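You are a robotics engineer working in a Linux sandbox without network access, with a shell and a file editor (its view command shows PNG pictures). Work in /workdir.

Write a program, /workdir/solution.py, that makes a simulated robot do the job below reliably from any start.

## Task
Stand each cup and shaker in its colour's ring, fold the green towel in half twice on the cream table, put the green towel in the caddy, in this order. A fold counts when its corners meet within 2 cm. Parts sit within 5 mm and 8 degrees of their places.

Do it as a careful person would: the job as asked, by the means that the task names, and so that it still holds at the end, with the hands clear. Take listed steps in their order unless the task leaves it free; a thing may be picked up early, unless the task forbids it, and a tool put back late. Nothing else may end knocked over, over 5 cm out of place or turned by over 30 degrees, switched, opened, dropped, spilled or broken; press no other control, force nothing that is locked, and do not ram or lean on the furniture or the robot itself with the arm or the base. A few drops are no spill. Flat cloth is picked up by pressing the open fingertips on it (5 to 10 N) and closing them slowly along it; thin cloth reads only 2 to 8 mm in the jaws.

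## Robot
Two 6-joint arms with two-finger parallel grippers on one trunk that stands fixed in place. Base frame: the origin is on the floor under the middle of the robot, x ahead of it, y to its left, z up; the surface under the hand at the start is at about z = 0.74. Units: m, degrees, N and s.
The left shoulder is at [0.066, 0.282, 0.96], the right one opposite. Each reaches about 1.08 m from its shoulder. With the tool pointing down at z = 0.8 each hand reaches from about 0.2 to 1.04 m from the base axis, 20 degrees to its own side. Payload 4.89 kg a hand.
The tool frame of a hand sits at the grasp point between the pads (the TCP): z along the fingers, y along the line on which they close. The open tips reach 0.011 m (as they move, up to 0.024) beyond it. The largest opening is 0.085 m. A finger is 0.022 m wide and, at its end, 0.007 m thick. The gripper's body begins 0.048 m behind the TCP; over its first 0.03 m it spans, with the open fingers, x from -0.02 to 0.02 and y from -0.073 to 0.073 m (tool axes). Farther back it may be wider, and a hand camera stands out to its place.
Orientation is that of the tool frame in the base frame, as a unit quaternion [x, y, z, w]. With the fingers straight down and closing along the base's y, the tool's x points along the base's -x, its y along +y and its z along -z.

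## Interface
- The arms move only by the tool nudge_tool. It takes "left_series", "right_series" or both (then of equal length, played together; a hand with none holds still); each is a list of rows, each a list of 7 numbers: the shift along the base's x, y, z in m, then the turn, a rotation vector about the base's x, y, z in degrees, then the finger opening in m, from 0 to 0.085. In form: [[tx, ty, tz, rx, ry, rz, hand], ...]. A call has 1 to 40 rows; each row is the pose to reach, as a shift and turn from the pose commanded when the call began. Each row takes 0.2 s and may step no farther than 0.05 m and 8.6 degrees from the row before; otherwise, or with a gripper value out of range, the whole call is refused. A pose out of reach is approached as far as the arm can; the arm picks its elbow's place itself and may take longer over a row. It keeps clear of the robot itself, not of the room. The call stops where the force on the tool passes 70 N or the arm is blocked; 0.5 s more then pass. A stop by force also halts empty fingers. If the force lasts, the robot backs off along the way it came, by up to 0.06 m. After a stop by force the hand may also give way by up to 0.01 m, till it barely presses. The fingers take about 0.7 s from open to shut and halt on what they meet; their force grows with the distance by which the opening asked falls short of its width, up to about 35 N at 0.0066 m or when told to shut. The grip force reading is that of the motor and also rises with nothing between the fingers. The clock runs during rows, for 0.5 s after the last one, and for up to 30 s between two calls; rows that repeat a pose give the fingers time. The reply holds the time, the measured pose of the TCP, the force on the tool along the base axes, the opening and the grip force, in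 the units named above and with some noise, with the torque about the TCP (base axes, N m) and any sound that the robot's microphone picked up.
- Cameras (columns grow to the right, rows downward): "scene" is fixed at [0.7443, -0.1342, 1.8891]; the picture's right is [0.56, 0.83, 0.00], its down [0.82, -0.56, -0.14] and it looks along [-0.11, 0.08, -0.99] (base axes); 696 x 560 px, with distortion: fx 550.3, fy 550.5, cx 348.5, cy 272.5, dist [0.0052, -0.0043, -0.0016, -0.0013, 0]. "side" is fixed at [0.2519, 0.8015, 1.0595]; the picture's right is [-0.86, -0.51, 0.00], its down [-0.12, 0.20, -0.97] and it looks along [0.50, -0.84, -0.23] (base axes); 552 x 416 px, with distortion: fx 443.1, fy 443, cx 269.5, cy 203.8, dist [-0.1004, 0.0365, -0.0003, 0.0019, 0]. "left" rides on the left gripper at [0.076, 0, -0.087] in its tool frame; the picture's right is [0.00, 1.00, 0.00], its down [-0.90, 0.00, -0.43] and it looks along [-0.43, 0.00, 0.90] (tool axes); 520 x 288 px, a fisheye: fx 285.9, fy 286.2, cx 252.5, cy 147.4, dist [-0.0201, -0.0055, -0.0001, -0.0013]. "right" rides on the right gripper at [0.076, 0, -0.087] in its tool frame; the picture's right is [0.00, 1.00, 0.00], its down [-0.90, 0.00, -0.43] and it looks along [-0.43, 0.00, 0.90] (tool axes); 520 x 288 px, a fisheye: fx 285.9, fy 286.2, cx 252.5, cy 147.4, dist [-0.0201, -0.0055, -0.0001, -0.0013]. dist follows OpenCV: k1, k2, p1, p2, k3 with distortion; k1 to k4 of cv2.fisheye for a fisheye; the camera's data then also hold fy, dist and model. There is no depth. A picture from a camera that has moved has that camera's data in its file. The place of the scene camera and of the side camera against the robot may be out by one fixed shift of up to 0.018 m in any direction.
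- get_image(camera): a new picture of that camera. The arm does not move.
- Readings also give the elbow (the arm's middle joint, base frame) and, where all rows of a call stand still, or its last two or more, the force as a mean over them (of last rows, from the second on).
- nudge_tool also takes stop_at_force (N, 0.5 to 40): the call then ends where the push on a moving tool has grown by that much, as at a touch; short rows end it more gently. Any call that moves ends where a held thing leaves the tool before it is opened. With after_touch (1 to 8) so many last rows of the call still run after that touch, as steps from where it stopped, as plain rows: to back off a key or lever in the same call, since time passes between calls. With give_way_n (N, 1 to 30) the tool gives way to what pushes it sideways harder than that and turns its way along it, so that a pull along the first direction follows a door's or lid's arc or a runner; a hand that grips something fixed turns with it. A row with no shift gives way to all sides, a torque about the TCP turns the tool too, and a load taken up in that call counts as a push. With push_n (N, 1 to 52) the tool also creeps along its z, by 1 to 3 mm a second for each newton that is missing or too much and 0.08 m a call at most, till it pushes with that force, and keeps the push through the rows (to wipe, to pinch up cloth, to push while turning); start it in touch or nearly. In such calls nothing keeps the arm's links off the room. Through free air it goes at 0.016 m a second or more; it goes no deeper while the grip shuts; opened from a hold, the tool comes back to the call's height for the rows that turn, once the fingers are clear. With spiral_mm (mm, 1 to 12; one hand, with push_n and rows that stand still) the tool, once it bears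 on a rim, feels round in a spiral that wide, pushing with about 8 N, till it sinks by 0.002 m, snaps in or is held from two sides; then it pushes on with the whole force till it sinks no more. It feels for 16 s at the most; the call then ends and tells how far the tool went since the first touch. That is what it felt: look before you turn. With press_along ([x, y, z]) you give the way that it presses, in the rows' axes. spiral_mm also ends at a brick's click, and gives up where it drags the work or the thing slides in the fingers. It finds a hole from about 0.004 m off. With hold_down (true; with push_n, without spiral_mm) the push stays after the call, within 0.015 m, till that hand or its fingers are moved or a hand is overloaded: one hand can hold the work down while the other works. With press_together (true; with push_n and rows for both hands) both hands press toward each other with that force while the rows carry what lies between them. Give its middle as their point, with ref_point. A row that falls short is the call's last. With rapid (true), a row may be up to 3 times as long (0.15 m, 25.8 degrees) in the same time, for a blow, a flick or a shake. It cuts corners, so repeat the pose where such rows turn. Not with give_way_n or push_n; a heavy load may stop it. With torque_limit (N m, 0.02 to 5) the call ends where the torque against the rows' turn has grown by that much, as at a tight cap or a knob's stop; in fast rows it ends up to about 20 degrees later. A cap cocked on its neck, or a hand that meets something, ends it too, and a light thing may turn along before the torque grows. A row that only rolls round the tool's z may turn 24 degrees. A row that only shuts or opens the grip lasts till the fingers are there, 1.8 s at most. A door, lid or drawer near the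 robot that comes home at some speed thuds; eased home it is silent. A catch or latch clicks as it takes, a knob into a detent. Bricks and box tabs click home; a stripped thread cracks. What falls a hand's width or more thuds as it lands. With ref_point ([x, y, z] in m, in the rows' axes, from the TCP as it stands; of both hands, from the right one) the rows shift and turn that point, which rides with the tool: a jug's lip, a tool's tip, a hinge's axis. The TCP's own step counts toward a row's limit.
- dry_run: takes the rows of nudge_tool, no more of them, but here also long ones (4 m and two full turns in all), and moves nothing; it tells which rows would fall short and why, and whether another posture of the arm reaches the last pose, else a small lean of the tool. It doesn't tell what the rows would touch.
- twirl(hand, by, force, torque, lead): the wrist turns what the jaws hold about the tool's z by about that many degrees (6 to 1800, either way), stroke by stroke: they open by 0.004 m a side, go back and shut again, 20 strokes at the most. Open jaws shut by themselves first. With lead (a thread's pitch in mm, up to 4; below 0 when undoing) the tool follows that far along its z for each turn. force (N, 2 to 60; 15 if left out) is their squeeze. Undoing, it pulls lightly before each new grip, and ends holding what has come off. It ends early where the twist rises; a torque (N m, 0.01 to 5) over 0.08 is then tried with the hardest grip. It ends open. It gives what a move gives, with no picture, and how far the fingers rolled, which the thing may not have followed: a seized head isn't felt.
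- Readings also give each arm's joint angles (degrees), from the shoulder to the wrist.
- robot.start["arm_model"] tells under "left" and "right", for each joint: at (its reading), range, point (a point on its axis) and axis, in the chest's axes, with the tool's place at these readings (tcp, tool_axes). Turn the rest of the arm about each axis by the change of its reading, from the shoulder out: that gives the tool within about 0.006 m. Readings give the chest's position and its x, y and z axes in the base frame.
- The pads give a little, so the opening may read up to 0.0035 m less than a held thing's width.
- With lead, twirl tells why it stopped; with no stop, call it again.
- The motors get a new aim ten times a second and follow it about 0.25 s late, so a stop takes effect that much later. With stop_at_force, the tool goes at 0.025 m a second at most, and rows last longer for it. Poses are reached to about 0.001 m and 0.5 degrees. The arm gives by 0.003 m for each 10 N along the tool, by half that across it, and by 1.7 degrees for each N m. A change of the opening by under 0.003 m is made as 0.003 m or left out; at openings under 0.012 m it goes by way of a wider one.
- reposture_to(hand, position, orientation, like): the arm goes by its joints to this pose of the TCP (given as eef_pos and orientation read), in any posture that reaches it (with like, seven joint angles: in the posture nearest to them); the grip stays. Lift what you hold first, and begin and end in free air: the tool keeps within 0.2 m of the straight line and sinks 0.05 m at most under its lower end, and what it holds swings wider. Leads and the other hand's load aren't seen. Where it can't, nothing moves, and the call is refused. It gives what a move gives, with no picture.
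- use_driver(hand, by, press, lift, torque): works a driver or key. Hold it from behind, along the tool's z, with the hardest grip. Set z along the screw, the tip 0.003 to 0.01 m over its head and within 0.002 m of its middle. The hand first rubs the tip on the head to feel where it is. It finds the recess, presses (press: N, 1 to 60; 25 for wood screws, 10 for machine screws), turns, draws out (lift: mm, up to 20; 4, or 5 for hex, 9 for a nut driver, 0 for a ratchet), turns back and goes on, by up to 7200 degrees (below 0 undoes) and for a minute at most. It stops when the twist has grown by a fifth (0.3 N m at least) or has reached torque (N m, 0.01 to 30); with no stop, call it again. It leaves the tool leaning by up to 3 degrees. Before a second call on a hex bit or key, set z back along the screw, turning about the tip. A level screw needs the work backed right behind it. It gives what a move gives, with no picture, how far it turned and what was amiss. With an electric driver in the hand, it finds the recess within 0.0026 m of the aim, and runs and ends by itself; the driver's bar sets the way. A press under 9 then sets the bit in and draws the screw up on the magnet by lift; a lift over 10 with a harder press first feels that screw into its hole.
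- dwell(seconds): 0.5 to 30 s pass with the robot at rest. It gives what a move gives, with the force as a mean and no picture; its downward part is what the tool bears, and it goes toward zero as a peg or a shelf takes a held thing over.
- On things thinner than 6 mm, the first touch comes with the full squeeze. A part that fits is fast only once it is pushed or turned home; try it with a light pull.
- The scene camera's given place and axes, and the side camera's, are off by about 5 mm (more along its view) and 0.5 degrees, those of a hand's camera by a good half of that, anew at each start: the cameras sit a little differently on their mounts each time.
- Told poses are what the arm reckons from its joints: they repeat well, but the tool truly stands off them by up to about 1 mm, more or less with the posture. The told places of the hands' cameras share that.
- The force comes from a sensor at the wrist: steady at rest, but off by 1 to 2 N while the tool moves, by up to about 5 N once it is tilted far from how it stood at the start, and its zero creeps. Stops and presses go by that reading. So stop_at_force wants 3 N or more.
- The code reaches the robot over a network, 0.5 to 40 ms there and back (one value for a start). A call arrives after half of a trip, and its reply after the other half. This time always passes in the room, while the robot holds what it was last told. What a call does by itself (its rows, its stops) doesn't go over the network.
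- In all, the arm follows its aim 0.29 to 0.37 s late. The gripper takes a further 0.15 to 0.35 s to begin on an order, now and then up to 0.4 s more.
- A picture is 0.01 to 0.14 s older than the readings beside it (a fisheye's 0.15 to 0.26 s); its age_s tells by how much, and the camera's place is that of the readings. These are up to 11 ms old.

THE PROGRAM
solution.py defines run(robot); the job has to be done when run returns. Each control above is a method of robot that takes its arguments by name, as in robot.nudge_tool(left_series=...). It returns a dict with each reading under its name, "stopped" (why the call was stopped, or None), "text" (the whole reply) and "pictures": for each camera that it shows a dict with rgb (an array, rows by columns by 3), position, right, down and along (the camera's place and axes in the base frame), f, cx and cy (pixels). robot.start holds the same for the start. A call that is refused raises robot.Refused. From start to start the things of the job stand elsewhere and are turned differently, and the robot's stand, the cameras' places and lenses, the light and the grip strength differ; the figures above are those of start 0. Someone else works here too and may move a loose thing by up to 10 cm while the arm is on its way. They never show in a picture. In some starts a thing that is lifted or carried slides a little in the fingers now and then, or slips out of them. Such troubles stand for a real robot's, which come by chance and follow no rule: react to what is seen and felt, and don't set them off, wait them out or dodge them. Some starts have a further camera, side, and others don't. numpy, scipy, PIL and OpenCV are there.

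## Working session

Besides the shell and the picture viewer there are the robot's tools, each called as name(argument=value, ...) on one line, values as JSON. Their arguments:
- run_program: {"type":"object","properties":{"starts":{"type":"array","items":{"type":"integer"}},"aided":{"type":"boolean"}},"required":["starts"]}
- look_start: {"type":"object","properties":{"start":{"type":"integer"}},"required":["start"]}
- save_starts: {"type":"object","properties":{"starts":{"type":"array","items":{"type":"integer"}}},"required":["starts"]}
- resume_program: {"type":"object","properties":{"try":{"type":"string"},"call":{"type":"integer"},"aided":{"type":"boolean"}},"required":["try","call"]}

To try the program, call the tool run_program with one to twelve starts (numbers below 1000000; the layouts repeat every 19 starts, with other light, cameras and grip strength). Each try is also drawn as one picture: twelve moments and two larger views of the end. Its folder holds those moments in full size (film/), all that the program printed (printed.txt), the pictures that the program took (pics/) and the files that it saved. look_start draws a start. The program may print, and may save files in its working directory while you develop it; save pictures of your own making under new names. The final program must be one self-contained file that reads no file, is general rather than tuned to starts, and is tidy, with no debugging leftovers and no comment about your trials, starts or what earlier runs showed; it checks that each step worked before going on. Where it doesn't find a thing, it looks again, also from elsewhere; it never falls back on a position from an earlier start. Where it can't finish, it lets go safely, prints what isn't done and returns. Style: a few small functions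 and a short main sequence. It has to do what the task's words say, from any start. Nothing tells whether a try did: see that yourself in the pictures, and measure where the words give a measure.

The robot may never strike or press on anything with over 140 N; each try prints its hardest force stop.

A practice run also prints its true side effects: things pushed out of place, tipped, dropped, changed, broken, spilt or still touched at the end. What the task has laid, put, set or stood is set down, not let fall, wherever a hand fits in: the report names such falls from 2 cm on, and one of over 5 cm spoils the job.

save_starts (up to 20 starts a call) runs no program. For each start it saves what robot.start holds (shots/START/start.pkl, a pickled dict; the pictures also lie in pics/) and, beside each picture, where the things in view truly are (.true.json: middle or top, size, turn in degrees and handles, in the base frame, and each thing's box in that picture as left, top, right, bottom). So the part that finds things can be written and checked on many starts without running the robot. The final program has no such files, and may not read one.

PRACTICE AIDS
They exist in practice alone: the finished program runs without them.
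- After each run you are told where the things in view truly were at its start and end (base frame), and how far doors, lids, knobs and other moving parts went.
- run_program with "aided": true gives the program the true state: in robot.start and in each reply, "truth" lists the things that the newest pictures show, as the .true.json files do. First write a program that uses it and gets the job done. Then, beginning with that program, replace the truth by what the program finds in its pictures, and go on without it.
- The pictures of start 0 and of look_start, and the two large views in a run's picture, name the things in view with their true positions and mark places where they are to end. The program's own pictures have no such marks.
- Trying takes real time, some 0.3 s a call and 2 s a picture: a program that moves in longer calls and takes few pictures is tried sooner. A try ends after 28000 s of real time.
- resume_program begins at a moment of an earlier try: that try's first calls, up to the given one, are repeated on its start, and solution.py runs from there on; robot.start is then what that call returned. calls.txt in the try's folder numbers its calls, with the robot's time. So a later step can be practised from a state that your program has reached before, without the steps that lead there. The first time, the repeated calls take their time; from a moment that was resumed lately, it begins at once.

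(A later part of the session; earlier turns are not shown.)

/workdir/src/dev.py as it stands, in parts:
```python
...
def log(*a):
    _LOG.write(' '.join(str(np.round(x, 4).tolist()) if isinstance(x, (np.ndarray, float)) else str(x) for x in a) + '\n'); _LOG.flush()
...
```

View /workdir/v/o.png

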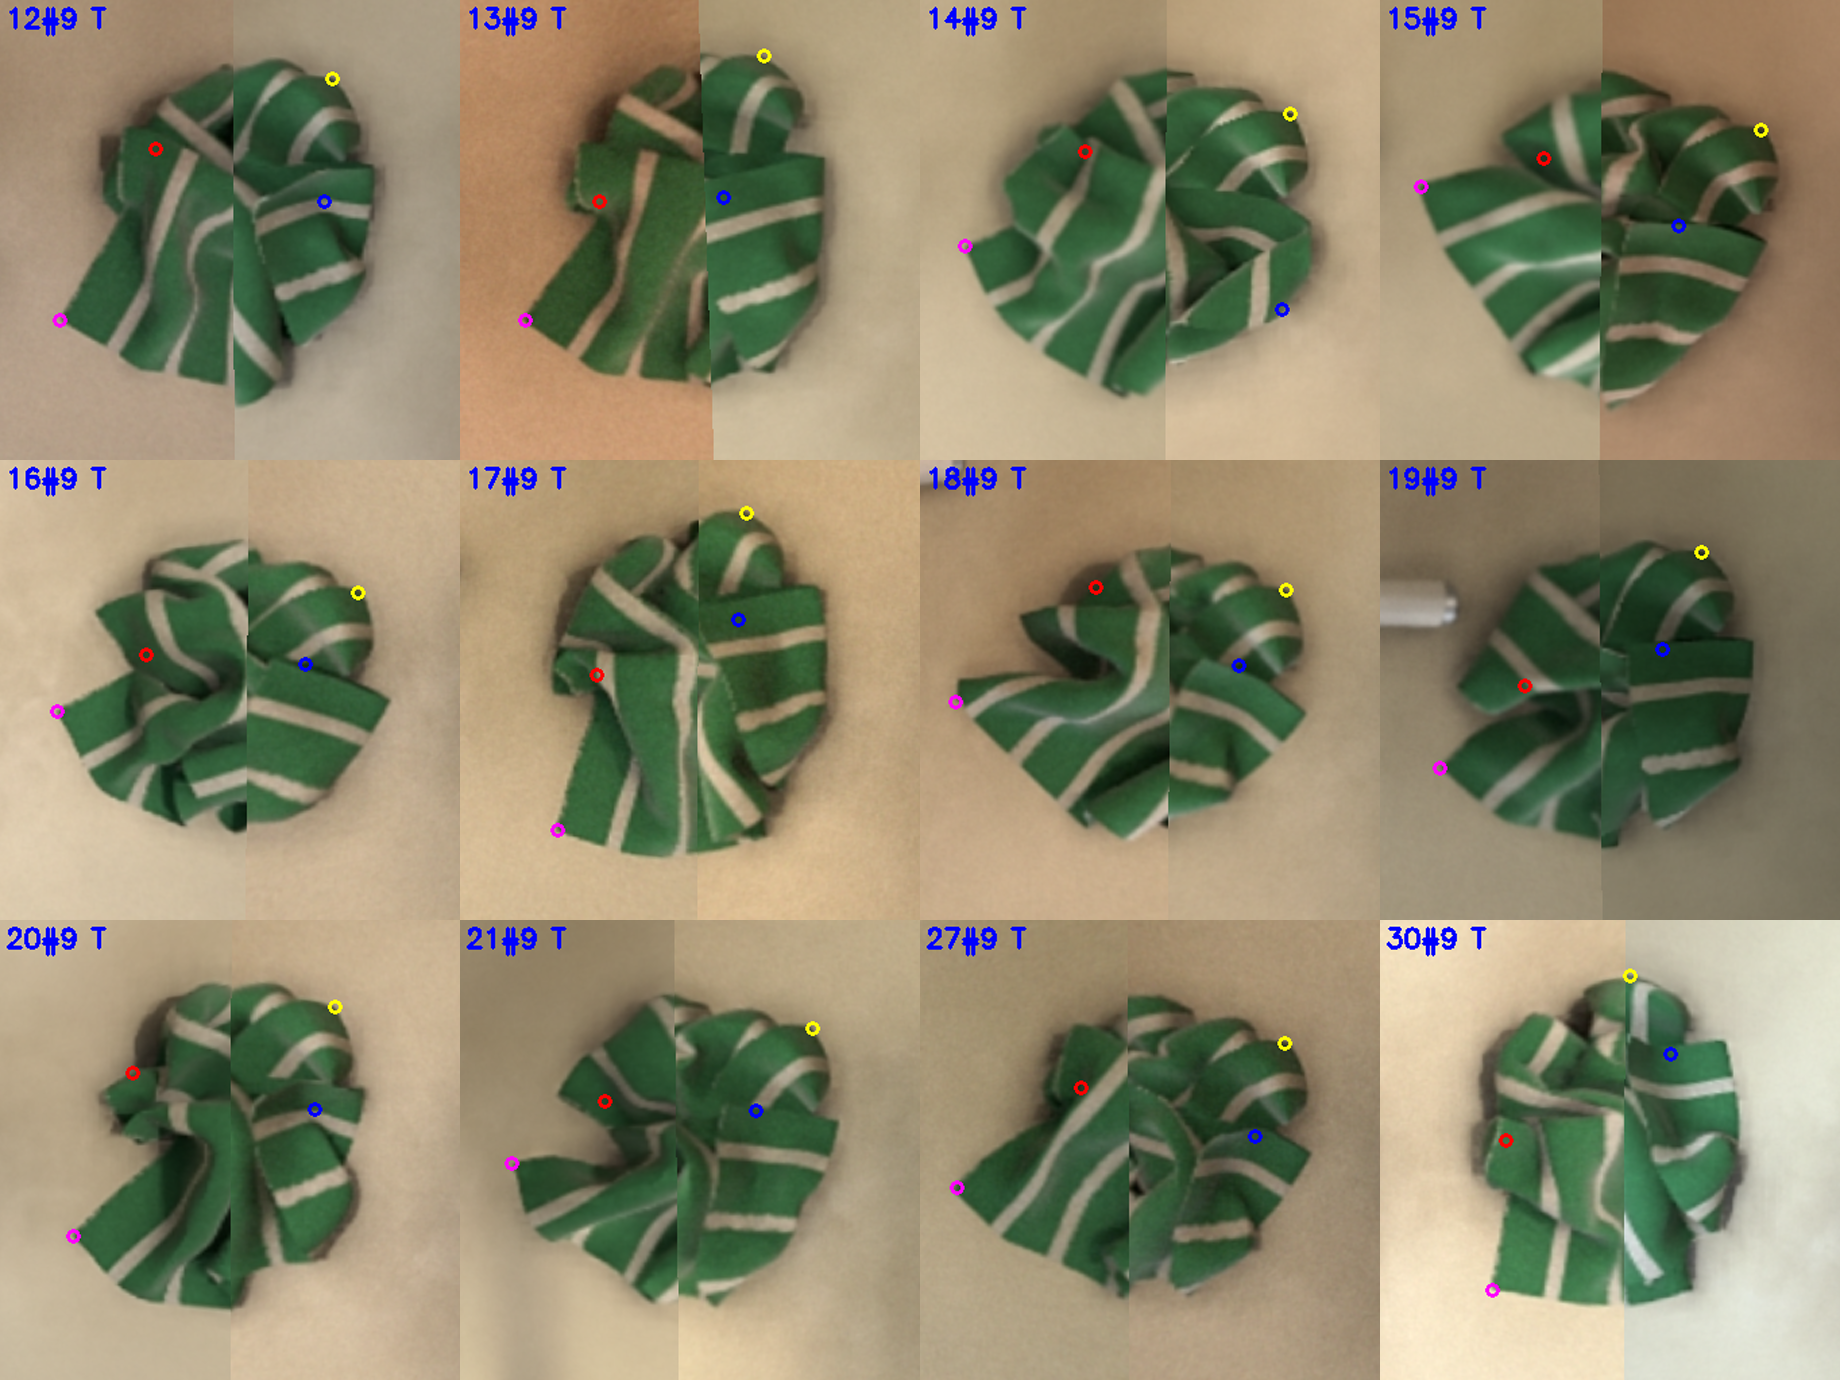

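```bash
cd /workdir; python3 - <<'E'
import re,glob,collections
W=collections.defaultdict(list)
for f in sorted(glob.glob('runs/01[45]_start*/log.txt')):
    tag='';pend=False;lastw=None
    for l in open(f):
        if l.startswith('== '):
            t=l.split()[1]
            if pend and lastw: W[tag].extend(lastw)
            pend=False
            if t.endswith('/pinch'): tag=t.split('/')[-2]; pend=True; lastw=None; n=0
        elif pend and l.startswith('#') and 'nudge' in l and lastw is None:
            w=[float(x) for x in re.findall(r' w(-?[\d.]+)',l)]
            if w and max(w)<0.02: lastw=[round(x*1e3,1) for x in w]
for k,v in W.items(): print(k,len(v),sorted(v))
E
grep -n "" runs/015_start18/log.txt | sed -n '8,125p' | cut -c1-200
```

```text
pinch_a_tip 47 [2.0, 2.3, 2.3, 2.3, 2.4, 2.4, 2.4, 2.6, 2.7, 2.7, 2.7, 2.7, 2.7, 2.7, 2.7, 2.8, 2.8, 2.8, 2.8, 2.8, 2.9, 2.9, 2.9, 3.1, 3.1, 3.2, 3.2, 3.2, 3.5, 3.9, 3.9, 4.0, 4.0, 4.0, 4.0, 4.1, 4.1, 4.1, 4.6, 5.9, 8.5, 10.0, 10.8, 10.9, 11.7, 12.7, 13.2]
take_tail 125 [1.1, 1.9, 2.0, 2.0, 2.3, 2.3, 2.3, 2.3, 2.4, 2.4, 2.4, 2.4, 2.4, 2.5, 2.5, 2.5, 2.5, 2.6, 2.7, 2.7, 2.7, 2.7, 2.7, 2.7, 2.8, 2.8, 2.8, 2.9, 2.9, 2.9, 2.9, 2.9, 2.9, 2.9, 2.9, 3.2, 3.2, 3.2, 3.2, 3.2, 3.2, 3.2, 3.2, 3.2, 3.2, 3.2, 3.2, 3.3, 3.3, 3.5, 3.5, 3.6, 3.6, 3.6, 3.6, 3.6, 3.6, 3.6, 3.6, 3.6, 3.8, 3.9, 3.9, 4.0, 4.0, 4.0, 4.0, 4.0, 4.0, 4.0, 4.0, 4.0, 4.0, 4.1, 4.3, 4.3, 4.3, 4.3, 4.3, 4.4, 4.4, 4.4, 4.4, 4.4, 4.4, 4.5, 4.6, 4.6, 4.6, 4.8, 4.8, 4.8, 4.8, 4.9, 4.9, 4.9, 5.2, 5.2, 5.2, 5.3, 6.5, 6.6, 6.7, 6.8, 6.8, 7.1, 7.2, 7.6, 7.6, 7.7, 8.0, 8.8, 8.8, 8.8, 9.2, 9.3, 10.0, 10.1, 10.4, 10.4, 10.9, 11.6, 12.2, 12.7, 13.3]
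lay_by_edge 52 [0.0, 0.0, 0.0, 0.0, 0.3, 0.7, 1.6, 2.0, 2.0, 2.0, 2.3, 2.4, 2.4, 2.4, 2.4, 2.4, 2.4, 2.4, 2.4, 2.4, 2.5, 2.7, 2.7, 2.7, 2.8, 2.8, 2.9, 2.9, 3.1, 3.1, 3.1, 3.1, 3.2, 3.2, 3.2, 3.2, 3.2, 3.3, 3.3, 3.6, 3.6, 3.6, 3.7, 4.1, 5.4, 6.1, 6.5, 7.6, 8.0, 9.9, 10.5, 11.7]
fold 30 [1.2, 1.9, 1.9, 2.0, 2.4, 2.4, 2.4, 2.4, 2.4, 2.4, 2.5, 2.6, 2.7, 3.2, 3.3, 3.5, 3.6, 3.9, 4.0, 4.0, 4.3, 4.4, 4.4, 4.5, 4.6, 6.7, 8.0, 8.4, 9.6, 10.9]
stow 7 [1.5, 2.7, 3.8, 4.1, 4.1, 5.9, 8.1]
T 118 [0.0, 0.0, 0.0, 0.0, 0.0, 0.0, 0.0, 0.0, 0.0, 0.0, 0.0, 0.0, 0.0, 0.0, 0.0, 0.0, 0.0, 0.0, 0.0, 0.0, 0.0, 0.0, 0.0, 0.0, 0.0, 0.4, 0.9, 1.2, 1.2, 1.2, 1.4, 1.6, 1.6, 1.6, 1.7, 1.7, 1.9, 1.9, 1.9, 1.9, 1.9, 2.0, 2.0, 2.0, 2.0, 2.0, 2.0, 2.1, 2.1, 2.1, 2.1, 2.2, 2.3, 2.3, 2.3, 2.3, 2.3, 2.3, 2.3, 2.3, 2.3, 2.3, 2.4, 2.4, 2.4, 2.4, 2.4, 2.4, 2.4, 2.4, 2.4, 2.4, 2.4, 2.4, 2.4, 2.4, 2.4, 2.4, 2.4, 2.5, 2.5, 2.5, 2.7, 2.7, 2.7, 2.7, 2.7, 2.7, 2.7, 2.7, 2.7, 2.7, 2.8, 2.9, 2.9, 2.9, 2.9, 2.9, 3.2, 3.2, 3.2, 3.2, 3.6, 3.6, 4.0, 4.3, 4.4, 4.5, 4.8, 6.0, 6.3, 6.4, 6.4, 7.2, 7.2, 7.6, 8.4, 10.8]
8:#7 dwell t=10.8 real=18 {'seconds': 0.5}  | l [0.6984, 0.1561, 1.0599] F[-0.3, -0.1, 0.5] w0.0851 | r [0.6985, -0.1841, 1.0603] F[0.0, -0.5, -0.2] w0.0851
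9:#8 pic left T/find_towel [[0.798, 0.04, 0.766], [0.796, -0.101, 0.743], [0.74, -0.066, 0.791], [0.713, 0.144, 0.741]] 0.23
10:#9 pic right T/find_towel [[0.798, 0.04, 0.766], [0.796, -0.101, 0.743], [0.74, -0.066, 0.791], [0.713, 0.144, 0.741]] 0.23
11:== T/pinch_a_tip   
12:== T/pinch_a_tip/pinch  {right: } 
13:#10 nudge t=15.5 real=28   | l [0.4201, 0.3844, 0.9994] F[0.2, -0.5, 0.2] w0.0851
14:#11 nudge t=17.5 real=30   | r [0.7039, -0.0887, 0.8989] F[0.0, -0.1, 0.2] w0.0623
15:#12 nudge t=18.9 real=32   | r [0.7037, -0.0887, 0.8033] F[0.1, 0.3, -0.1] w0.0623
16:#13 nudge t=21.7 real=40 {'stop_at_force': 5} stopped in row 9 (right hand): the force on the tool changed by as much as was asked; the  | r [0.7039, -0.0888, 0.7612] F[-0.1, -0.3, 1.5] w0.0623
17:#14 nudge t=22.5 real=43   | r [0.7041, -0.0888, 0.7608] F[-0.6, 0.0, 3.5] w0.0623
18:#15 nudge t=23.3 real=46   | r [0.704, -0.0886, 0.7607] F[-0.7, -0.6, 4.5] w0.0623
19:#16 nudge t=24.2 real=50   | r [0.7048, -0.0891, 0.7602] F[-0.5, 0.4, 5.7] w0.0626
20:#17 nudge t=31.4 real=86   | r [0.7046, -0.0886, 0.7668] F[-0.3, 0.3, 5.3] w0.0035
21:#18 nudge t=32.2 real=91   | r [0.7042, -0.0892, 0.7784] F[0.3, 0.0, -0.3] w0.0028
22:== T/lay_by_diagonal  
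23:== T/lay_by_diagonal/take_tail  right 
24:#19 nudge t=36.0 real=104   | l [0.3984, 0.3189, 1.0] F[-0.3, 0.1, -0.3] w0.0851
25:#20 nudge t=38.3 real=117   | r [0.7041, -0.0894, 1.1207] F[0.1, 0.0, -0.6] w0.0028
26:#21 nudge t=40.3 real=127   | r [0.3969, -0.0805, 1.2498] F[-0.1, 0.2, -0.5] w0.0028
27:#22 nudge t=41.7 real=134   | r [0.3982, 0.0787, 1.3497] F[-0.4, -0.3, 0.5] w0.0028
28:#23 nudge t=42.9 real=140   | r [0.3986, -0.0013, 1.2698] F[-0.5, 0.5, 0.0] w0.0028
29:#24 nudge t=45.7 real=152   | r [0.3986, -0.2812, 0.9797] F[-0.5, 0.1, 0.1] w0.0028
30:#25 nudge t=47.3 real=160   | r [0.3988, -0.4409, 0.8598] F[-0.4, 0.2, 0.1] w0.0028
31:#26 nudge t=49.1 real=165   | l [0.3977, 0.0891, 1.0594] F[-0.4, 0.4, -0.3] w0.0851
32:#27 dwell t=50.2 real=168 {'seconds': 0.5}  | l [0.3976, 0.0891, 1.0594] F[-0.2, -0.1, 0.2] w0.0851 | r [0.3988, -0.4413, 0.8596] F[0.0, 0.4, 0.3] w0.0028
33:#28 pic left T/lay_by_diagonal/take_tail [[0.429, 0.051, 0.741], [0.456, -0.374, 0.741], [0.432, -0.424, 0.867], [0.288, -0.075, 0.762]] 0.4
34:== T/lay_by_diagonal/take_tail/pinch  {left: } 
35:#29 nudge t=52.3 real=176   | l [0.4236, 0.023, 0.8982] F[-1.0, 0.6, 1.0] w0.0623
36:#30 nudge t=53.8 real=181   | l [0.4241, 0.0235, 0.8031] F[-0.3, 0.2, 0.8] w0.0623
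37:#31 nudge t=56.2 real=189 {'stop_at_force': 5}  | l [0.4238, 0.0232, 0.76] F[-0.5, -0.6, 2.5] w0.0623
38:#32 nudge t=57.0 real=192   | l [0.4237, 0.0232, 0.7598] F[-1.0, 0.0, 5.6] w0.0623
39:#33 nudge t=64.6 real=218   | l [0.4243, 0.0231, 0.7658] F[-1.2, 0.7, 5.4] w0.0038
40:#34 nudge t=65.4 real=223   | l [0.4236, 0.0235, 0.779] F[-0.5, 0.1, 0.2] w0.0038
41:== T/lay_by_diagonal/stretch  0.575 0.87 0.015 
42:#35 nudge t=66.8 real=230   | l [0.4589, 0.186, 0.8691] F[-1.0, -0.3, -0.5] w0.0038 | r [0.4601, -0.264, 0.87] F[-0.1, 0.4, -0.1] w0.0028
43:#36 nudge t=71.0 real=248 {'stop_at_force': 4} stopped in row 18 (right hand): the force on the tool changed by as much as was asked; the | l [0.4603, 0.2327, 0.8708] F[-0.9, -3.0, -0.5] w0.0038 | 
44:#37 nudge t=71.8 real=252   | l [0.4609, 0.226, 0.8697] F[-0.1, -1.4, 0.0] w0.0038 | r [0.4594, -0.304, 0.8699] F[0.1, 1.2, -0.2] w0.0028
45:=> stretch 0.544
46:#38 nudge t=73.3 real=259   | l [0.4605, 0.2256, 1.0191] F[-0.3, -1.7, -0.4] w0.0038 | r [0.459, -0.3037, 1.0196] F[-0.1, 1.4, -0.4] w0.0028
47:#39 nudge t=75.3 real=269   | l [0.7451, 0.2265, 1.0819] F[-0.4, -1.8, 0.1] w0.0038 | r [0.7447, -0.3032, 1.0794] F[-0.6, 1.7, 0.3] w0.0028
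48:#40 nudge t=77.7 real=284 {'rapid': True}  | l [0.7444, 0.2263, 1.0808] F[-0.6, -1.5, 0.3] w0.0038 | r [0.7447, -0.3033, 1.0795] F[-0.5, 2.1, 0.4] w0.0028
49:#41 nudge t=79.1 real=292   | l [0.6655, 0.225, 1.0] F[0.1, -1.0, 0.2] w0.0038 | r [0.6654, -0.3043, 1.0004] F[0.1, 1.9, 0.1] w0.0028
50:#42 nudge t=81.3 real=303   | l [0.4848, 0.2262, 0.8197] F[-1.0, -1.7, 0.1] w0.0038 | r [0.485, -0.3042, 0.8196] F[0.5, 2.1, 0.5] w0.0028
51:#43 nudge t=82.5 real=310   | l [0.4151, 0.2262, 0.7752] F[0.7, -1.9, 0.2] w0.0038 | r [0.4153, -0.3037, 0.7753] F[1.0, 2.7, 1.8] w0.0028
52:#44 nudge t=83.3 real=314 {'stop_at_force': 8}  | l [0.4152, 0.2263, 0.7753] F[0.6, -2.3, 0.0] w0.0038 | r [0.4149, -0.3036, 0.7753] F[0.7, 1.8, 1.7] w0.0028
53:#45 nudge t=84.5 real=322   | l [0.4152, 0.2266, 0.7753] F[-0.4, -0.4, -0.3] w0.0199 | r [0.4149, -0.3036, 0.7753] F[-0.1, 0.2, 0.0] w0.0196
54:#46 nudge t=86.0 real=327   | l [0.4151, 0.2268, 0.8946] F[-0.4, 0.2, -0.9] w0.0199 | r [0.4152, -0.304, 0.8945] F[-0.2, 0.1, -0.1] w0.0196
55:=> lay_by_diagonal [0.55, -0.039]
56:#47 nudge t=87.9 real=329   | l [0.5505, 0.1303, 1.0601] F[0.0, -0.1, -0.3] w0.0851 | r [0.5505, -0.2088, 1.06] F[0.0, 0.3, -0.2] w0.0851
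57:#48 dwell t=89.0 real=330 {'seconds': 0.5}  | l [0.5501, 0.1305, 1.0602] F[0.0, 0.3, 0.0] w0.0851 | r [0.5501, -0.209, 1.0601] F[-0.3, 0.4, 0.1] w0.0851
58:#49 pic left T [[0.379, 0.239, 0.76], [0.569, -0.165, 0.742], [0.348, -0.258, 0.763], [0.585, 0.063, 0.741]] 0.53
59:#50 pic right T [[0.379, 0.239, 0.76], [0.569, -0.165, 0.742], [0.348, -0.258, 0.763], [0.585, 0.063, 0.741]] 0.53
60:== T/pinch  {left: , right: } 
61:#51 nudge t=95.8 real=340   | l [0.3854, 0.2301, 0.9035] F[0.0, -0.1, 0.0] w0.0360 | r [0.5558, -0.1645, 0.9034] F[-0.2, 0.2, 0.3] w0.0364
62:#52 nudge t=97.2 real=343   | l [0.3854, 0.2301, 0.8082] F[-0.3, 0.1, 0.3] w0.0360 | r [0.5558, -0.1643, 0.8078] F[-0.1, 0.1, 0.1] w0.0364
63:#53 nudge t=99.9 real=349 {'stop_at_force': 5} stopped in row 9 (left hand): the force on the tool changed by as much as was asked; the c | l [0.386, 0.2301, 0.7669] F[-0.1, 0.6, 1.6] w0.0364 | r [
64:#54 nudge t=100.7 real=352   | l [0.3862, 0.23, 0.7664] F[-0.2, 0.5, 4.7] w0.0364 | r [0.556, -0.1642, 0.7642] F[0.1, 0.1, 1.6] w0.0364
65:#55 nudge t=101.5 real=354   | l [0.3862, 0.2297, 0.7663] F[-0.1, 0.7, 5.4] w0.0364 | r [0.5561, -0.1642, 0.764] F[-0.5, -0.2, 5.2] w0.0364
66:#56 nudge t=109.7 real=389   | l [0.3865, 0.2298, 0.7676] F[1.4, -0.7, 4.1] w0.0000 | r [0.5558, -0.1641, 0.7654] F[-0.6, 0.5, 5.5] w0.0000
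67:#57 nudge t=110.5 real=394   | l [0.3853, 0.2303, 0.7804] F[-0.2, -0.1, -0.4] w0.0000 | r [0.5558, -0.1645, 0.7782] F[0.0, 0.4, 0.0] w0.0000
68:#58 nudge t=111.7 real=397   | l [0.3864, 0.2298, 0.8061] F[-0.1, -0.3, 0.2] w0.0514 | r [0.5556, -0.1634, 0.806] F[-0.2, 0.3, 0.4] w0.0508
69:#59 nudge t=114.1 real=401 {'stop_at_force': 5}  | l [0.3865, 0.2299, 0.7624] F[-0.5, -0.1, 2.7] w0.0514 | r [0.5556, -0.1634, 0.7622] F[0.2, -0.5, 2.5] w0.0508
70:#60 nudge t=114.9 real=404   | l [0.3866, 0.2299, 0.762] F[0.0, -0.1, 5.4] w0.0522 | r [0.5557, -0.1632, 0.7619] F[-0.3, 0.0, 5.2] w0.0508
71:#61 nudge t=115.7 real=407   | l [0.3869, 0.2298, 0.7619] F[-0.1, -0.1, 5.6] w0.0522 | r [0.5557, -0.1633, 0.7619] F[-0.2, -0.1, 4.8] w0.0508
72:#62 nudge t=116.5 real=409   | l [0.3869, 0.2298, 0.7619] F[-0.2, -0.2, 5.7] w0.0522 | r [0.5558, -0.1629, 0.7616] F[-0.1, 0.7, 7.1] w0.0511
73:#63 nudge t=124.2 real=442   | l [0.3871, 0.2293, 0.7654] F[-9.9, -1.1, 38.4] w0.0080 | r [0.5558, -0.1635, 0.7655] F[0.2, 0.7, 2.6] w0.0028
74:#64 nudge t=125.0 real=447   | l [0.3862, 0.2298, 0.7774] F[-0.7, 0.1, -0.7] w0.0084 | r [0.5557, -0.1634, 0.7775] F[0.1, 0.5, -0.5] w0.0028
75:#65 nudge t=126.6 real=454   | l [0.3864, 0.2295, 0.9775] F[-0.6, -0.2, -1.3] w0.0084 | r [0.5559, -0.164, 0.977] F[-0.1, 0.3, -0.6] w0.0028
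76:#66 nudge t=128.1 real=460   | l [0.5508, 0.1824, 1.0505] F[-0.7, -2.7, -0.6] w0.0088 | r [0.5498, -0.2609, 1.0505] F[-0.1, 2.4, -0.2] w0.0028
77:#67 nudge t=129.7 real=465   | l [0.3631, 0.1832, 1.1229] F[0.1, -2.8, -0.3] w0.0088 | r [0.3633, -0.2611, 1.1222] F[0.3, 2.5, 0.1] w0.0032
78:#68 nudge t=132.2 real=474 {'rapid': True}  | l [0.363, 0.1834, 1.1229] F[0.0, -3.3, -0.3] w0.0088 | r [0.3627, -0.261, 1.1232] F[-0.4, 2.8, 0.0] w0.0032
79:#69 dwell t=133.7 real=479 {'seconds': 1.0}  | l [0.3628, 0.1834, 1.1231] F[-0.6, -3.6, 0.1] w0.0088 | r [0.3624, -0.2609, 1.1234] F[-0.3, 3.0, 0.0] w0.0032
80:== T hang
81:#70 dwell t=134.7 real=483 {'seconds': 0.5}  | l [0.3628, 0.1834, 1.1231] F[-0.8, -2.9, 0.2] w0.0088 | r [0.3624, -0.2609, 1.1234] F[-0.4, 3.1, -0.2] w0.0032
82:#71 pic scene T hang [[0.36, 0.186, 1.1], [0.367, -0.266, 1.08], [0.395, -0.264, 0.813], [0.354, 0.193, 0.81]] 0.08
83:== T
84:#72 nudge t=136.2 real=489   | l [0.4421, 0.1829, 1.0435] F[-1.2, -3.1, -0.5] w0.0088 | r [0.4421, -0.2607, 1.0447] F[-0.3, 2.9, 0.2] w0.0028
85:#73 nudge t=138.6 real=500   | l [0.6355, 0.1832, 0.8312] F[-0.8, -2.9, 0.3] w0.0088 | r [0.6375, -0.2607, 0.8308] F[-0.6, 2.9, 1.1] w0.0032
86:#74 nudge t=139.8 real=506   | l [0.7056, 0.1832, 0.801] F[-0.7, -2.8, 0.1] w0.0088 | r [0.708, -0.2603, 0.8009] F[0.1, 2.5, -0.3] w0.0028
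87:== T held
88:#75 dwell t=140.9 real=510 {'seconds': 0.5}  | l [0.7056, 0.1833, 0.8005] F[-0.4, -2.2, -0.4] w0.0088 | r [0.7082, -0.2602, 0.8] F[-0.6, 2.5, 0.3] w0.0028
89:#76 pic left T held [[0.703, 0.185, 0.778], [0.712, -0.266, 0.757], [0.418, -0.281, 0.741], [0.412, 0.193, 0.741]] 0.86
90:#77 pic right T held [[0.703, 0.185, 0.778], [0.712, -0.266, 0.757], [0.418, -0.281, 0.741], [0.412, 0.193, 0.741]] 0.86
91:== T
92:#78 nudge t=141.8 real=518 {'stop_at_force': 8}  | l [0.7058, 0.1834, 0.8002] F[-0.5, -2.9, -0.1] w0.0088 | r [0.7076, -0.2604, 0.7988] F[-0.3, 2.6, 0.5] w0.0032
93:#79 nudge t=143.2 real=523   | l [0.7057, 0.1837, 0.7991] F[-0.4, 0.0, 0.2] w0.0196 | r [0.7084, -0.261, 0.7982] F[-0.3, 0.1, 0.7] w0.0199
94:#80 nudge t=144.6 real=528   | l [0.7057, 0.1838, 0.9186] F[-0.1, -0.3, -0.5] w0.0196 | r [0.708, -0.2609, 0.9183] F[-0.1, -0.1, -0.1] w0.0199
95:#81 nudge t=149.8 real=534   | l [0.5501, 0.131, 1.0594] F[-0.4, 0.3, -0.1] w0.0851 | r [0.5502, -0.209, 1.0605] F[0.1, -0.4, 0.0] w0.0851
96:#82 dwell t=150.8 real=535 {'seconds': 0.5}  | l [0.5499, 0.1308, 1.0598] F[-0.7, 0.0, -0.4] w0.0851 | r [0.5496, -0.2088, 1.0596] F[0.1, -0.3, 0.1] w0.0851
97:#83 pic left T [[0.728, 0.186, 0.763], [0.737, -0.272, 0.741], [0.418, -0.281, 0.741], [0.413, 0.194, 0.741]] 0.95
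98:#84 pic right T [[0.728, 0.186, 0.763], [0.737, -0.272, 0.741], [0.418, -0.281, 0.741], [0.413, 0.194, 0.741]] 0.95
99:SAMPLE {'style': (0.011, 0.036, 7), 'span': 0.445, 'finish': 'high', 'stroke': 0.12, 'way': 0.0, 'lean': 0, 'widths': [8.0, 3.0], 'hang': [1.0, -19.0, -286.0, -289.0], 'before': 0.52, 'off': [4, 11
100:== T/pinch  {left: , right: } 
101:#85 nudge t=154.5 real=542   | l [0.4243, 0.1826, 0.9027] F[0.0, -0.3, 0.0] w0.0360 | r [0.427, -0.2741, 0.9031] F[0.7, 0.4, 0.2] w0.0360
102:#86 nudge t=156.0 real=544   | l [0.424, 0.1826, 0.8083] F[-0.2, -0.3, 0.3] w0.0360 | r [0.4281, -0.2739, 0.8082] F[0.1, -0.2, 0.3] w0.0360
103:#87 nudge t=158.9 real=551 {'stop_at_force': 5} stopped in row 9 (left hand): the force on the tool changed by as much as was asked; the c | l [0.4242, 0.1822, 0.765] F[-0.3, -0.9, 1.1] w0.0360 | 
104:#88 nudge t=159.8 real=554   | l [0.4243, 0.1822, 0.7647] F[-0.9, -0.4, 4.1] w0.0360 | r [0.4284, -0.2742, 0.764] F[-0.6, -0.2, 4.8] w0.0360
105:#89 nudge t=160.6 real=557   | l [0.4243, 0.1822, 0.7647] F[-1.2, -0.3, 5.5] w0.0360 | r [0.4284, -0.2742, 0.764] F[-0.5, -0.6, 4.8] w0.0360
106:#90 nudge t=168.9 real=587   | l [0.4246, 0.1817, 0.7657] F[-0.5, -1.1, 5.0] w0.0000 | r [0.428, -0.2739, 0.7657] F[-0.4, 0.5, 1.5] w0.0021
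107:#91 nudge t=169.7 real=592   | l [0.4243, 0.1818, 0.7781] F[-0.1, -0.4, -0.4] w0.0000 | r [0.4283, -0.2747, 0.7784] F[-0.1, 0.5, -0.4] w0.0021
108:#92 nudge t=170.9 real=596   | l [0.4232, 0.1833, 0.8062] F[-0.4, -0.3, 0.0] w0.0511
109:#93 nudge t=173.4 real=603 {'stop_at_force': 5}  | l [0.4243, 0.1819, 0.7622] F[-0.5, 0.3, 1.6] w0.0511
110:#94 nudge t=174.2 real=606   | l [0.4244, 0.1819, 0.762] F[-0.5, 0.7, 5.1] w0.0511
111:#95 nudge t=177.6 real=617   | l [0.4245, 0.1806, 0.7656] F[-0.1, -3.7, 4.2] w0.0021
112:#96 nudge t=178.4 real=619   | l [0.4246, 0.1815, 0.7789] F[-0.4, -2.2, -0.5] w0.0021
113:#97 nudge t=180.0 real=627   | l [0.4242, 0.1817, 0.9789] F[0.2, -2.7, -0.1] w0.0021 | r [0.4281, -0.2734, 0.9781] F[0.0, 2.5, -0.5] w0.0021
114:#98 nudge t=181.4 real=634   | l [0.5494, 0.1835, 1.0503] F[-1.4, -0.9, -0.7] w0.0021 | r [0.55, -0.2625, 1.0508] F[-0.7, 0.1, 0.2] w0.0021
115:#99 nudge t=183.1 real=641   | l [0.7352, 0.1846, 1.1239] F[-1.0, 0.0, -0.1] w0.0021 | r [0.7357, -0.2618, 1.1233] F[-0.6, 0.2, 0.0] w0.0021
116:#100 nudge t=185.5 real=652 {'rapid': True}  | l [0.736, 0.1847, 1.1226] F[0.4, 0.1, 0.1] w0.0021 | r [0.7361, -0.2623, 1.1222] F[-0.9, 0.3, 0.3] w0.0021
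117:#101 dwell t=187.0 real=657 {'seconds': 1.0}  | l [0.7359, 0.1843, 1.1229] F[0.4, -0.2, -0.5] w0.0021 | r [0.7362, -0.2623, 1.1225] F[0.0, -0.1, 0.1] w0.0021
118:== T hang
119:#102 dwell t=188.0 real=660 {'seconds': 0.5}  | l [0.7359, 0.1843, 1.1229] F[0.0, -0.3, -0.6] w0.0021 | r [0.7362, -0.2623, 1.1225] F[-0.4, 0.0, 0.1] w0.0021
120:#103 pic scene T hang [[0.745, 0.216, 0.836], [0.748, -0.249, 0.795], [0.729, -0.269, 1.107], [0.723, 0.184, 1.084]] 0.11
121:== T
122:#104 nudge t=189.5 real=670   | l [0.6564, 0.184, 1.0438] F[-0.4, -1.0, 0.0] w0.0021 | r [0.6566, -0.2623, 1.0436] F[0.3, 0.0, 0.4] w0.0021
123:#105 nudge t=191.9 real=682   | l [0.4636, 0.1843, 0.8295] F[0.2, 0.2, -0.1] w0.0021 | r [0.4637, -0.2618, 0.8313] F[0.0, -0.2, 0.6] w0.0021
124:#106 nudge t=193.1 real=688   | l [0.3934, 0.1842, 0.7754] F[-0.3, 0.4, -0.5] w0.0021 | r [0.3934, -0.2626, 0.7745] F[0.3, 0.1, 0.3] w0.0021
125:== T held
```

```bash
cd /workdir; for f in runs/014_start{0,7,9,11} runs/015_start27 runs/013_start*; do echo "#### $f"; awk '/^== T.*(fold|stow)/ && !/pinch/{print substr($0,1,60); p=1} /^(STATE [12]|FOLD|STOW|WIDTHS)/{print substr($0,1,150)} p&&/^#[0-9]+ nudge/&&/w0.0[01]/&&(c++<2){print substr($0,1,170)} /^== T.*(fold|stow)/{c=0}' $f/log.txt | head -24; done; head -5 runs/015_start18/calls.txt; sed -n 80,86p runs/015_start18/calls.txt | cut -c1-120
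```

```text
#### runs/014_start0
== T/fold   0 
#401 nudge t=790.4 real=1745   | l [0.6224, 0.0142, 0.7672] F[-1.0, 0.2, 7.4] w0.0080 | r [0.3297, -0.0215, 0.7659] F[1.0, 0.5, 4.8] w0.0025
#402 nudge t=791.9 real=1751   | l [0.6215, 0.0143, 0.7785] F[-0.7, 0.1, -0.1] w0.0020 | r [0.3297, -0.0214, 0.7778] F[0.2, 0.2, -0.1] w0.0025
STATE 1 area 1.07 [12.0, 1.0, 5.0, 25.0] [8.0, -19.0, 28.0, 31.0] true [14.0, 17.0, -11.0, 45.0]
== T/fold   1 
#421 nudge t=827.2 real=1890   | l [0.4267, 0.0804, 0.7667] F[1.0, -0.8, 4.9] w0.0027 | r [0.5649, -0.0657, 0.7668] F[-0.6, -0.3, 4.8] w0.0040
#422 nudge t=828.0 real=1897   | l [0.4266, 0.0807, 0.7798] F[-0.5, 0.1, -0.3] w0.0027 | r [0.5646, -0.0656, 0.7789] F[-0.3, 0.4, -0.2] w0.0040
STATE 2 area 1.12 [12.0, 13.0, 40.0, 1.0] [9.0, 29.0, 7.0, 7.0] true [1.0, -3.0, -43.0, 9.0, 2.0, -27.0, 40.0, 22.0]
== T/stow   
#441 nudge t=865.7 real=2046   | r [0.5469, -0.1307, 0.7656] F[-0.9, -0.3, 5.6] w0.0015
#442 nudge t=866.5 real=2051   | r [0.5466, -0.1308, 0.7779] F[0.0, 0.1, -0.2] w0.0015
STOW [-90.0, 110.0, -99.0, 115.0, 62.0, -116.0, 126.0, -109.0]
#### runs/014_start7
== T/fold   0 
#535 nudge t=1012.5 real=2347   | l [0.6432, 0.0365, 0.7656] F[0.4, 0.1, 5.4] w0.0036 | r [0.3565, 0.0618, 0.7658] F[1.5, 0.3, 10.5] w0.0096
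#536 nudge t=1013.4 real=2353   | l [0.6423, 0.0362, 0.7779] F[0.5, 0.4, -1.2] w0.0036 | r [0.356, 0.0615, 0.7776] F[1.3, 0.1, -0.3] w0.0092
STATE 1 area 0.99 [3.0, 9.0, 15.0, 8.0] [8.0, -13.0, 2.0, 1.0] true [-18.0, 24.0, -16.0, 20.0]
== T/fold   1 
#556 nudge t=1051.2 real=2492   | l [0.4288, 0.1124, 0.7662] F[0.3, -1.3, 6.8] w0.0044 | r [0.54, -0.0007, 0.7661] F[-0.7, 0.1, 4.4] w0.0044
#557 nudge t=1052.0 real=2496   | l [0.4286, 0.1127, 0.7787] F[1.7, -0.3, -1.0] w0.0040 | r [0.5402, -0.0014, 0.7788] F[0.3, 0.2, 0.1] w0.0044
STATE 2 area 0.95 [17.0, 2.0, 6.0, 5.0] [-16.0, -7.0, -12.0, 12.0] true [28.0, 21.0, -11.0, 7.0, -7.0, -16.0, -9.0, -12.0]
== T/stow   
#578 nudge t=1090.8 real=2636   | r [0.4782, -0.0597, 0.7677] F[-0.7, -0.2, 7.1] w0.0081
#579 nudge t=1091.6 real=2642   | r [0.4776, -0.0604, 0.7797] F[0.9, 0.4, -0.3] w0.0060
STOW [18.0, 21.0, -9.0, 8.0, -14.0, -13.0, 4.0, -16.0]
#### runs/014_start9
== T/fold   0 
#483 nudge t=963.4 real=1838   | l [0.6485, 0.0765, 0.766] F[0.5, -1.7, 4.5] w0.0024 | r [0.3555, 0.0657, 0.766] F[-1.5, 0.1, 4.7] w0.0024
#484 nudge t=964.3 real=1843   | l [0.6478, 0.077, 0.7783] F[0.4, -0.5, -0.2] w0.0024 | r [0.3553, 0.0656, 0.7781] F[0.0, 0.1, -0.2] w0.0024
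STATE 1 area 1.05 [1.0, 2.0, 2.0, 1.0] [7.0, 1.0, 9.0, 4.0] true [0.0, 4.0, -2.0, 5.0]
== T/fold   1 
#503 nudge t=998.3 real=1981   | l [0.4184, 0.1011, 0.7666] F[1.6, -0.7, 4.9] w0.0032 | r [0.5367, -0.0169, 0.7667] F[-0.1, 0.6, 7.1] w0.0046
#504 nudge t=999.2 real=1986   | l [0.4178, 0.1012, 0.7792] F[0.2, -1.0, 0.3] w0.0032 | r [0.5363, -0.0168, 0.7786] F[-1.0, 0.3, 0.2] w0.0046
STATE 2 area 1.04 [2.0, 1.0, 5.0, 4.0] [-3.0, 4.0, 1.0, 4.0] true [-4.0, 6.0, -6.0, -1.0, 1.0, -4.0, 9.0, -2.0]
== T/stow   
#523 nudge t=1036.2 real=2123   | r [0.4801, -0.1062, 0.7651] F[-3.5, -1.4, 13.7] w0.0038
#524 nudge t=1037.1 real=2130   | r [0.4797, -0.1065, 0.7774] F[-0.9, -0.3, -1.0] w0.0038
STOW [-3.0, -6.0, -5.0, -1.0, -2.0, 1.0, 8.0, 6.0]
#### runs/014_start11
== T/fold   0 
#582 nudge t=1100.3 real=2016   | l [0.6398, 0.0551, 0.7658] F[-0.8, 0.1, 4.1] w0.0026 | r [0.3466, 0.0423, 0.7655] F[0.8, -0.4, 8.8] w0.0109
#583 nudge t=1101.2 real=2021   | l [0.6396, 0.0553, 0.7779] F[0.2, -0.2, -0.2] w0.0026 | r [0.346, 0.0421, 0.7776] F[0.6, 0.1, 0.2] w0.0036
STATE 1 area 0.97 [4.0, 5.0, 4.0, 1.0] [7.0, -30.0, 8.0, 4.0] true [-40.0, 25.0, -2.0, 4.0]
== T/fold   1 
#602 nudge t=1135.6 real=2145   | l [0.4561, 0.1037, 0.7665] F[-0.7, -1.1, 4.0] w0.0043 | r [0.5682, 0.0012, 0.7662] F[0.0, 1.3, 5.5] w0.0040
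#603 nudge t=1136.4 real=2150   | l [0.4561, 0.1038, 0.779] F[-0.2, -0.5, -0.3] w0.0043 | r [0.5681, 0.0008, 0.7787] F[0.4, 0.4, 0.0] w0.0040
STATE 2 area 0.98 [5.0, 7.0, 3.0, 3.0] [-13.0, 5.0, -7.0, 4.0] true [-16.0, 20.0, -7.0, -21.0, 11.0, -3.0, 12.0, 4.0]
== T/stow   
#622 nudge t=1174.5 real=2307   | r [0.5283, -0.085, 0.7662] F[1.9, -0.5, 7.4] w0.0059
#623 nudge t=1175.3 real=2312   | r [0.527, -0.0848, 0.779] F[0.7, 0.2, 0.2] w0.0050
STOW [-6.0, -1.0, -28.0, -19.0, -17.0, -12.0, 50.0, 30.0]
#### runs/015_start27
== T/fold   0 
#323 nudge t=586.1 real=2155   | l [0.6764, 0.0159, 0.7645] F[-1.2, -0.6, 5.1] w0.0024 | r [0.4061, 0.0115, 0.7654] F[-0.8, -1.1, 5.7] w0.0033
#324 nudge t=587.0 real=2159   | l [0.6765, 0.0161, 0.7769] F[0.3, -0.2, -0.3] w0.0024 | r [0.4052, 0.0118, 0.7778] F[-0.4, -0.4, -0.3] w0.0027
FOLD 0 {'way': 315, 'opening': 0.04, 'inset': 0.018, 'stroke': 0.0} [4.0, 6.0, 2.0, 9.0]
== T/fold   1 
#343 nudge t=625.5 real=2272   | l [0.4308, 0.0802, 0.7657] F[1.7, -1.9, 7.8] w0.0045 | r [0.5548, -0.0434, 0.7658] F[-1.1, 0.5, 7.9] w0.0039
#344 nudge t=626.4 real=2277   | l [0.4301, 0.0809, 0.7779] F[0.1, -0.6, -0.5] w0.0045 | r [0.554, -0.0437, 0.778] F[-1.0, -0.4, 0.2] w0.0036
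FOLD 1 {'way': 0, 'opening': 0.05, 'inset': 0.03, 'stroke': 0.0} [37.0, -5.0, -2.0, -19.0, -17.0, 4.0, -17.0, 18.0]
== T/stow   
#363 nudge t=665.5 real=2412   | r [0.5169, -0.1378, 0.7654] F[0.4, 0.0, 5.3] w0.0027
#364 nudge t=666.4 real=2417   | r [0.5157, -0.1378, 0.7783] F[-0.9, -0.2, 0.1] w0.0024
STOW [0.0, -5.0, -6.0, -15.0, -7.0, 4.0, 12.0, 15.0]
#### runs/013_start1
#### runs/013_start12
#### runs/013_start15
#### runs/013_start2
#### runs/013_start6
#### runs/013_start7
#### runs/013_start8
== T fold1
#138 nudge t=240.4 real=887   | l [0.3061, 0.0071, 0.7662] F[-0.4, 0.0, 4.9] w0.0027 | r [0.5958, -0.0038, 0.765] F[0.6, 0.8, 4.6] w0.0027
#139 nudge t=241.2 real=891   | l [0.3061, 0.0079, 0.7766] F[-0.4, -0.1, 0.1] w0.0027 | r [0.595, -0.0043, 0.7756] F[0.8, 0.9, -0.5] w0.0027
WIDTHS 0.0027 0.0027
== T fold1/lay  0.24 [0.484, 0.006] 225 45 
#140 nudge t=242.6 real=897   | l [0.3066, 0.0077, 0.9502] F[-0.4, 0.1, -0.1] w0.0027 | r [0.5954, -0.0044, 0.9506] F[0.7, 0.4, -1.1] w0.0027
#141 nudge t=245.1 real=909   | l [0.5376, 0.2635, 1.0304] F[-0.6, 0.2, 0.1] w0.0027 | r [0.742, 0.0595, 1.0302] F[0.6, 0.7, -0.3] w0.0027
== T fold1/release  (left, right) 
#145 nudge t=250.7 real=939   | l [0.2969, 0.024, 0.7743] F[-0.9, -0.2, -2.5] w0.0027 | r [0.5015, -0.1809, 0.7752] F[0.5, -0.3, 0.3] w0.0027
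#146 nudge t=251.9 real=944   | l [0.2969, 0.024, 0.7743] F[-0.7, 0.0, -2.3] w0.0197 | r [0.5015, -0.1809, 0.7753] F[0.2, -0.1, 0.4] w0.0197
== T fold1/look_at_towel  [0.484, 0.006] 
FOLD1 [0.008, -0.003] [0.02, 0.007]
== T fold2
#156 nudge t=268.8 real=986   | l [0.5543, 0.0653, 0.7675] F[-1.1, -0.1, 4.9] w0.0085 | r [0.4161, -0.0794, 0.7659] F[0.4, 0.9, 2.4] w0.0020
#157 nudge t=269.6 real=991   | l [0.5539, 0.066, 0.7793] F[-0.2, -0.8, -0.3] w0.0031 | r [0.4165, -0.08, 0.7788] F[0.5, 1.2, -0.1] w0.0020
WIDTHS 0.0031 0.002
== T fold2/lay  0.16 [0.484, 0.006] 135 45 
#158 nudge t=270.6 real=997   | l [0.554, 0.0657, 0.8701] F[-0.6, -0.2, -0.1] w0.0031 | r [0.4162, -0.0795, 0.8702] F[0.7, 0.4, -0.9] w0.0020
#159 nudge t=272.8 real=1008   | l [0.6815, -0.0502, 0.9501] F[-0.2, -0.3, 0.1] w0.0031 | r [0.54, -0.1912, 0.9497] F[1.2, -0.2, 0.0] w0.0020
== T fold2/release  (left, right) 
#163 nudge t=279.9 real=1057   | l [0.4981, 0.1332, 0.7751] F[0.3, -0.8, 1.4] w0.0027 | r [0.3566, -0.0093, 0.7753] F[0.9, 0.3, 0.3] w0.0020
== T fold2/look_at_towel  [0.484, 0.006] 
FOLD2 [[0.0025, -0.0037], [0.0045, -0.0078], [0.0075, -0.0118], [-0.0145, 0.0232]]
== T stow
#### runs/013_start9
1 2.8 s nudge_tool
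2 3.9 s dwell
3 3.9 s get_image
4 5.7 s dwell
5 5.7 s get_image
80 144.6 s nudge_tool
81 149.8 s nudge_tool
82 150.8 s dwell
83 150.9 s get_image
84 150.9 s get_image
85 154.5 s nudge_tool
86 156.0 s nudge_tool
```

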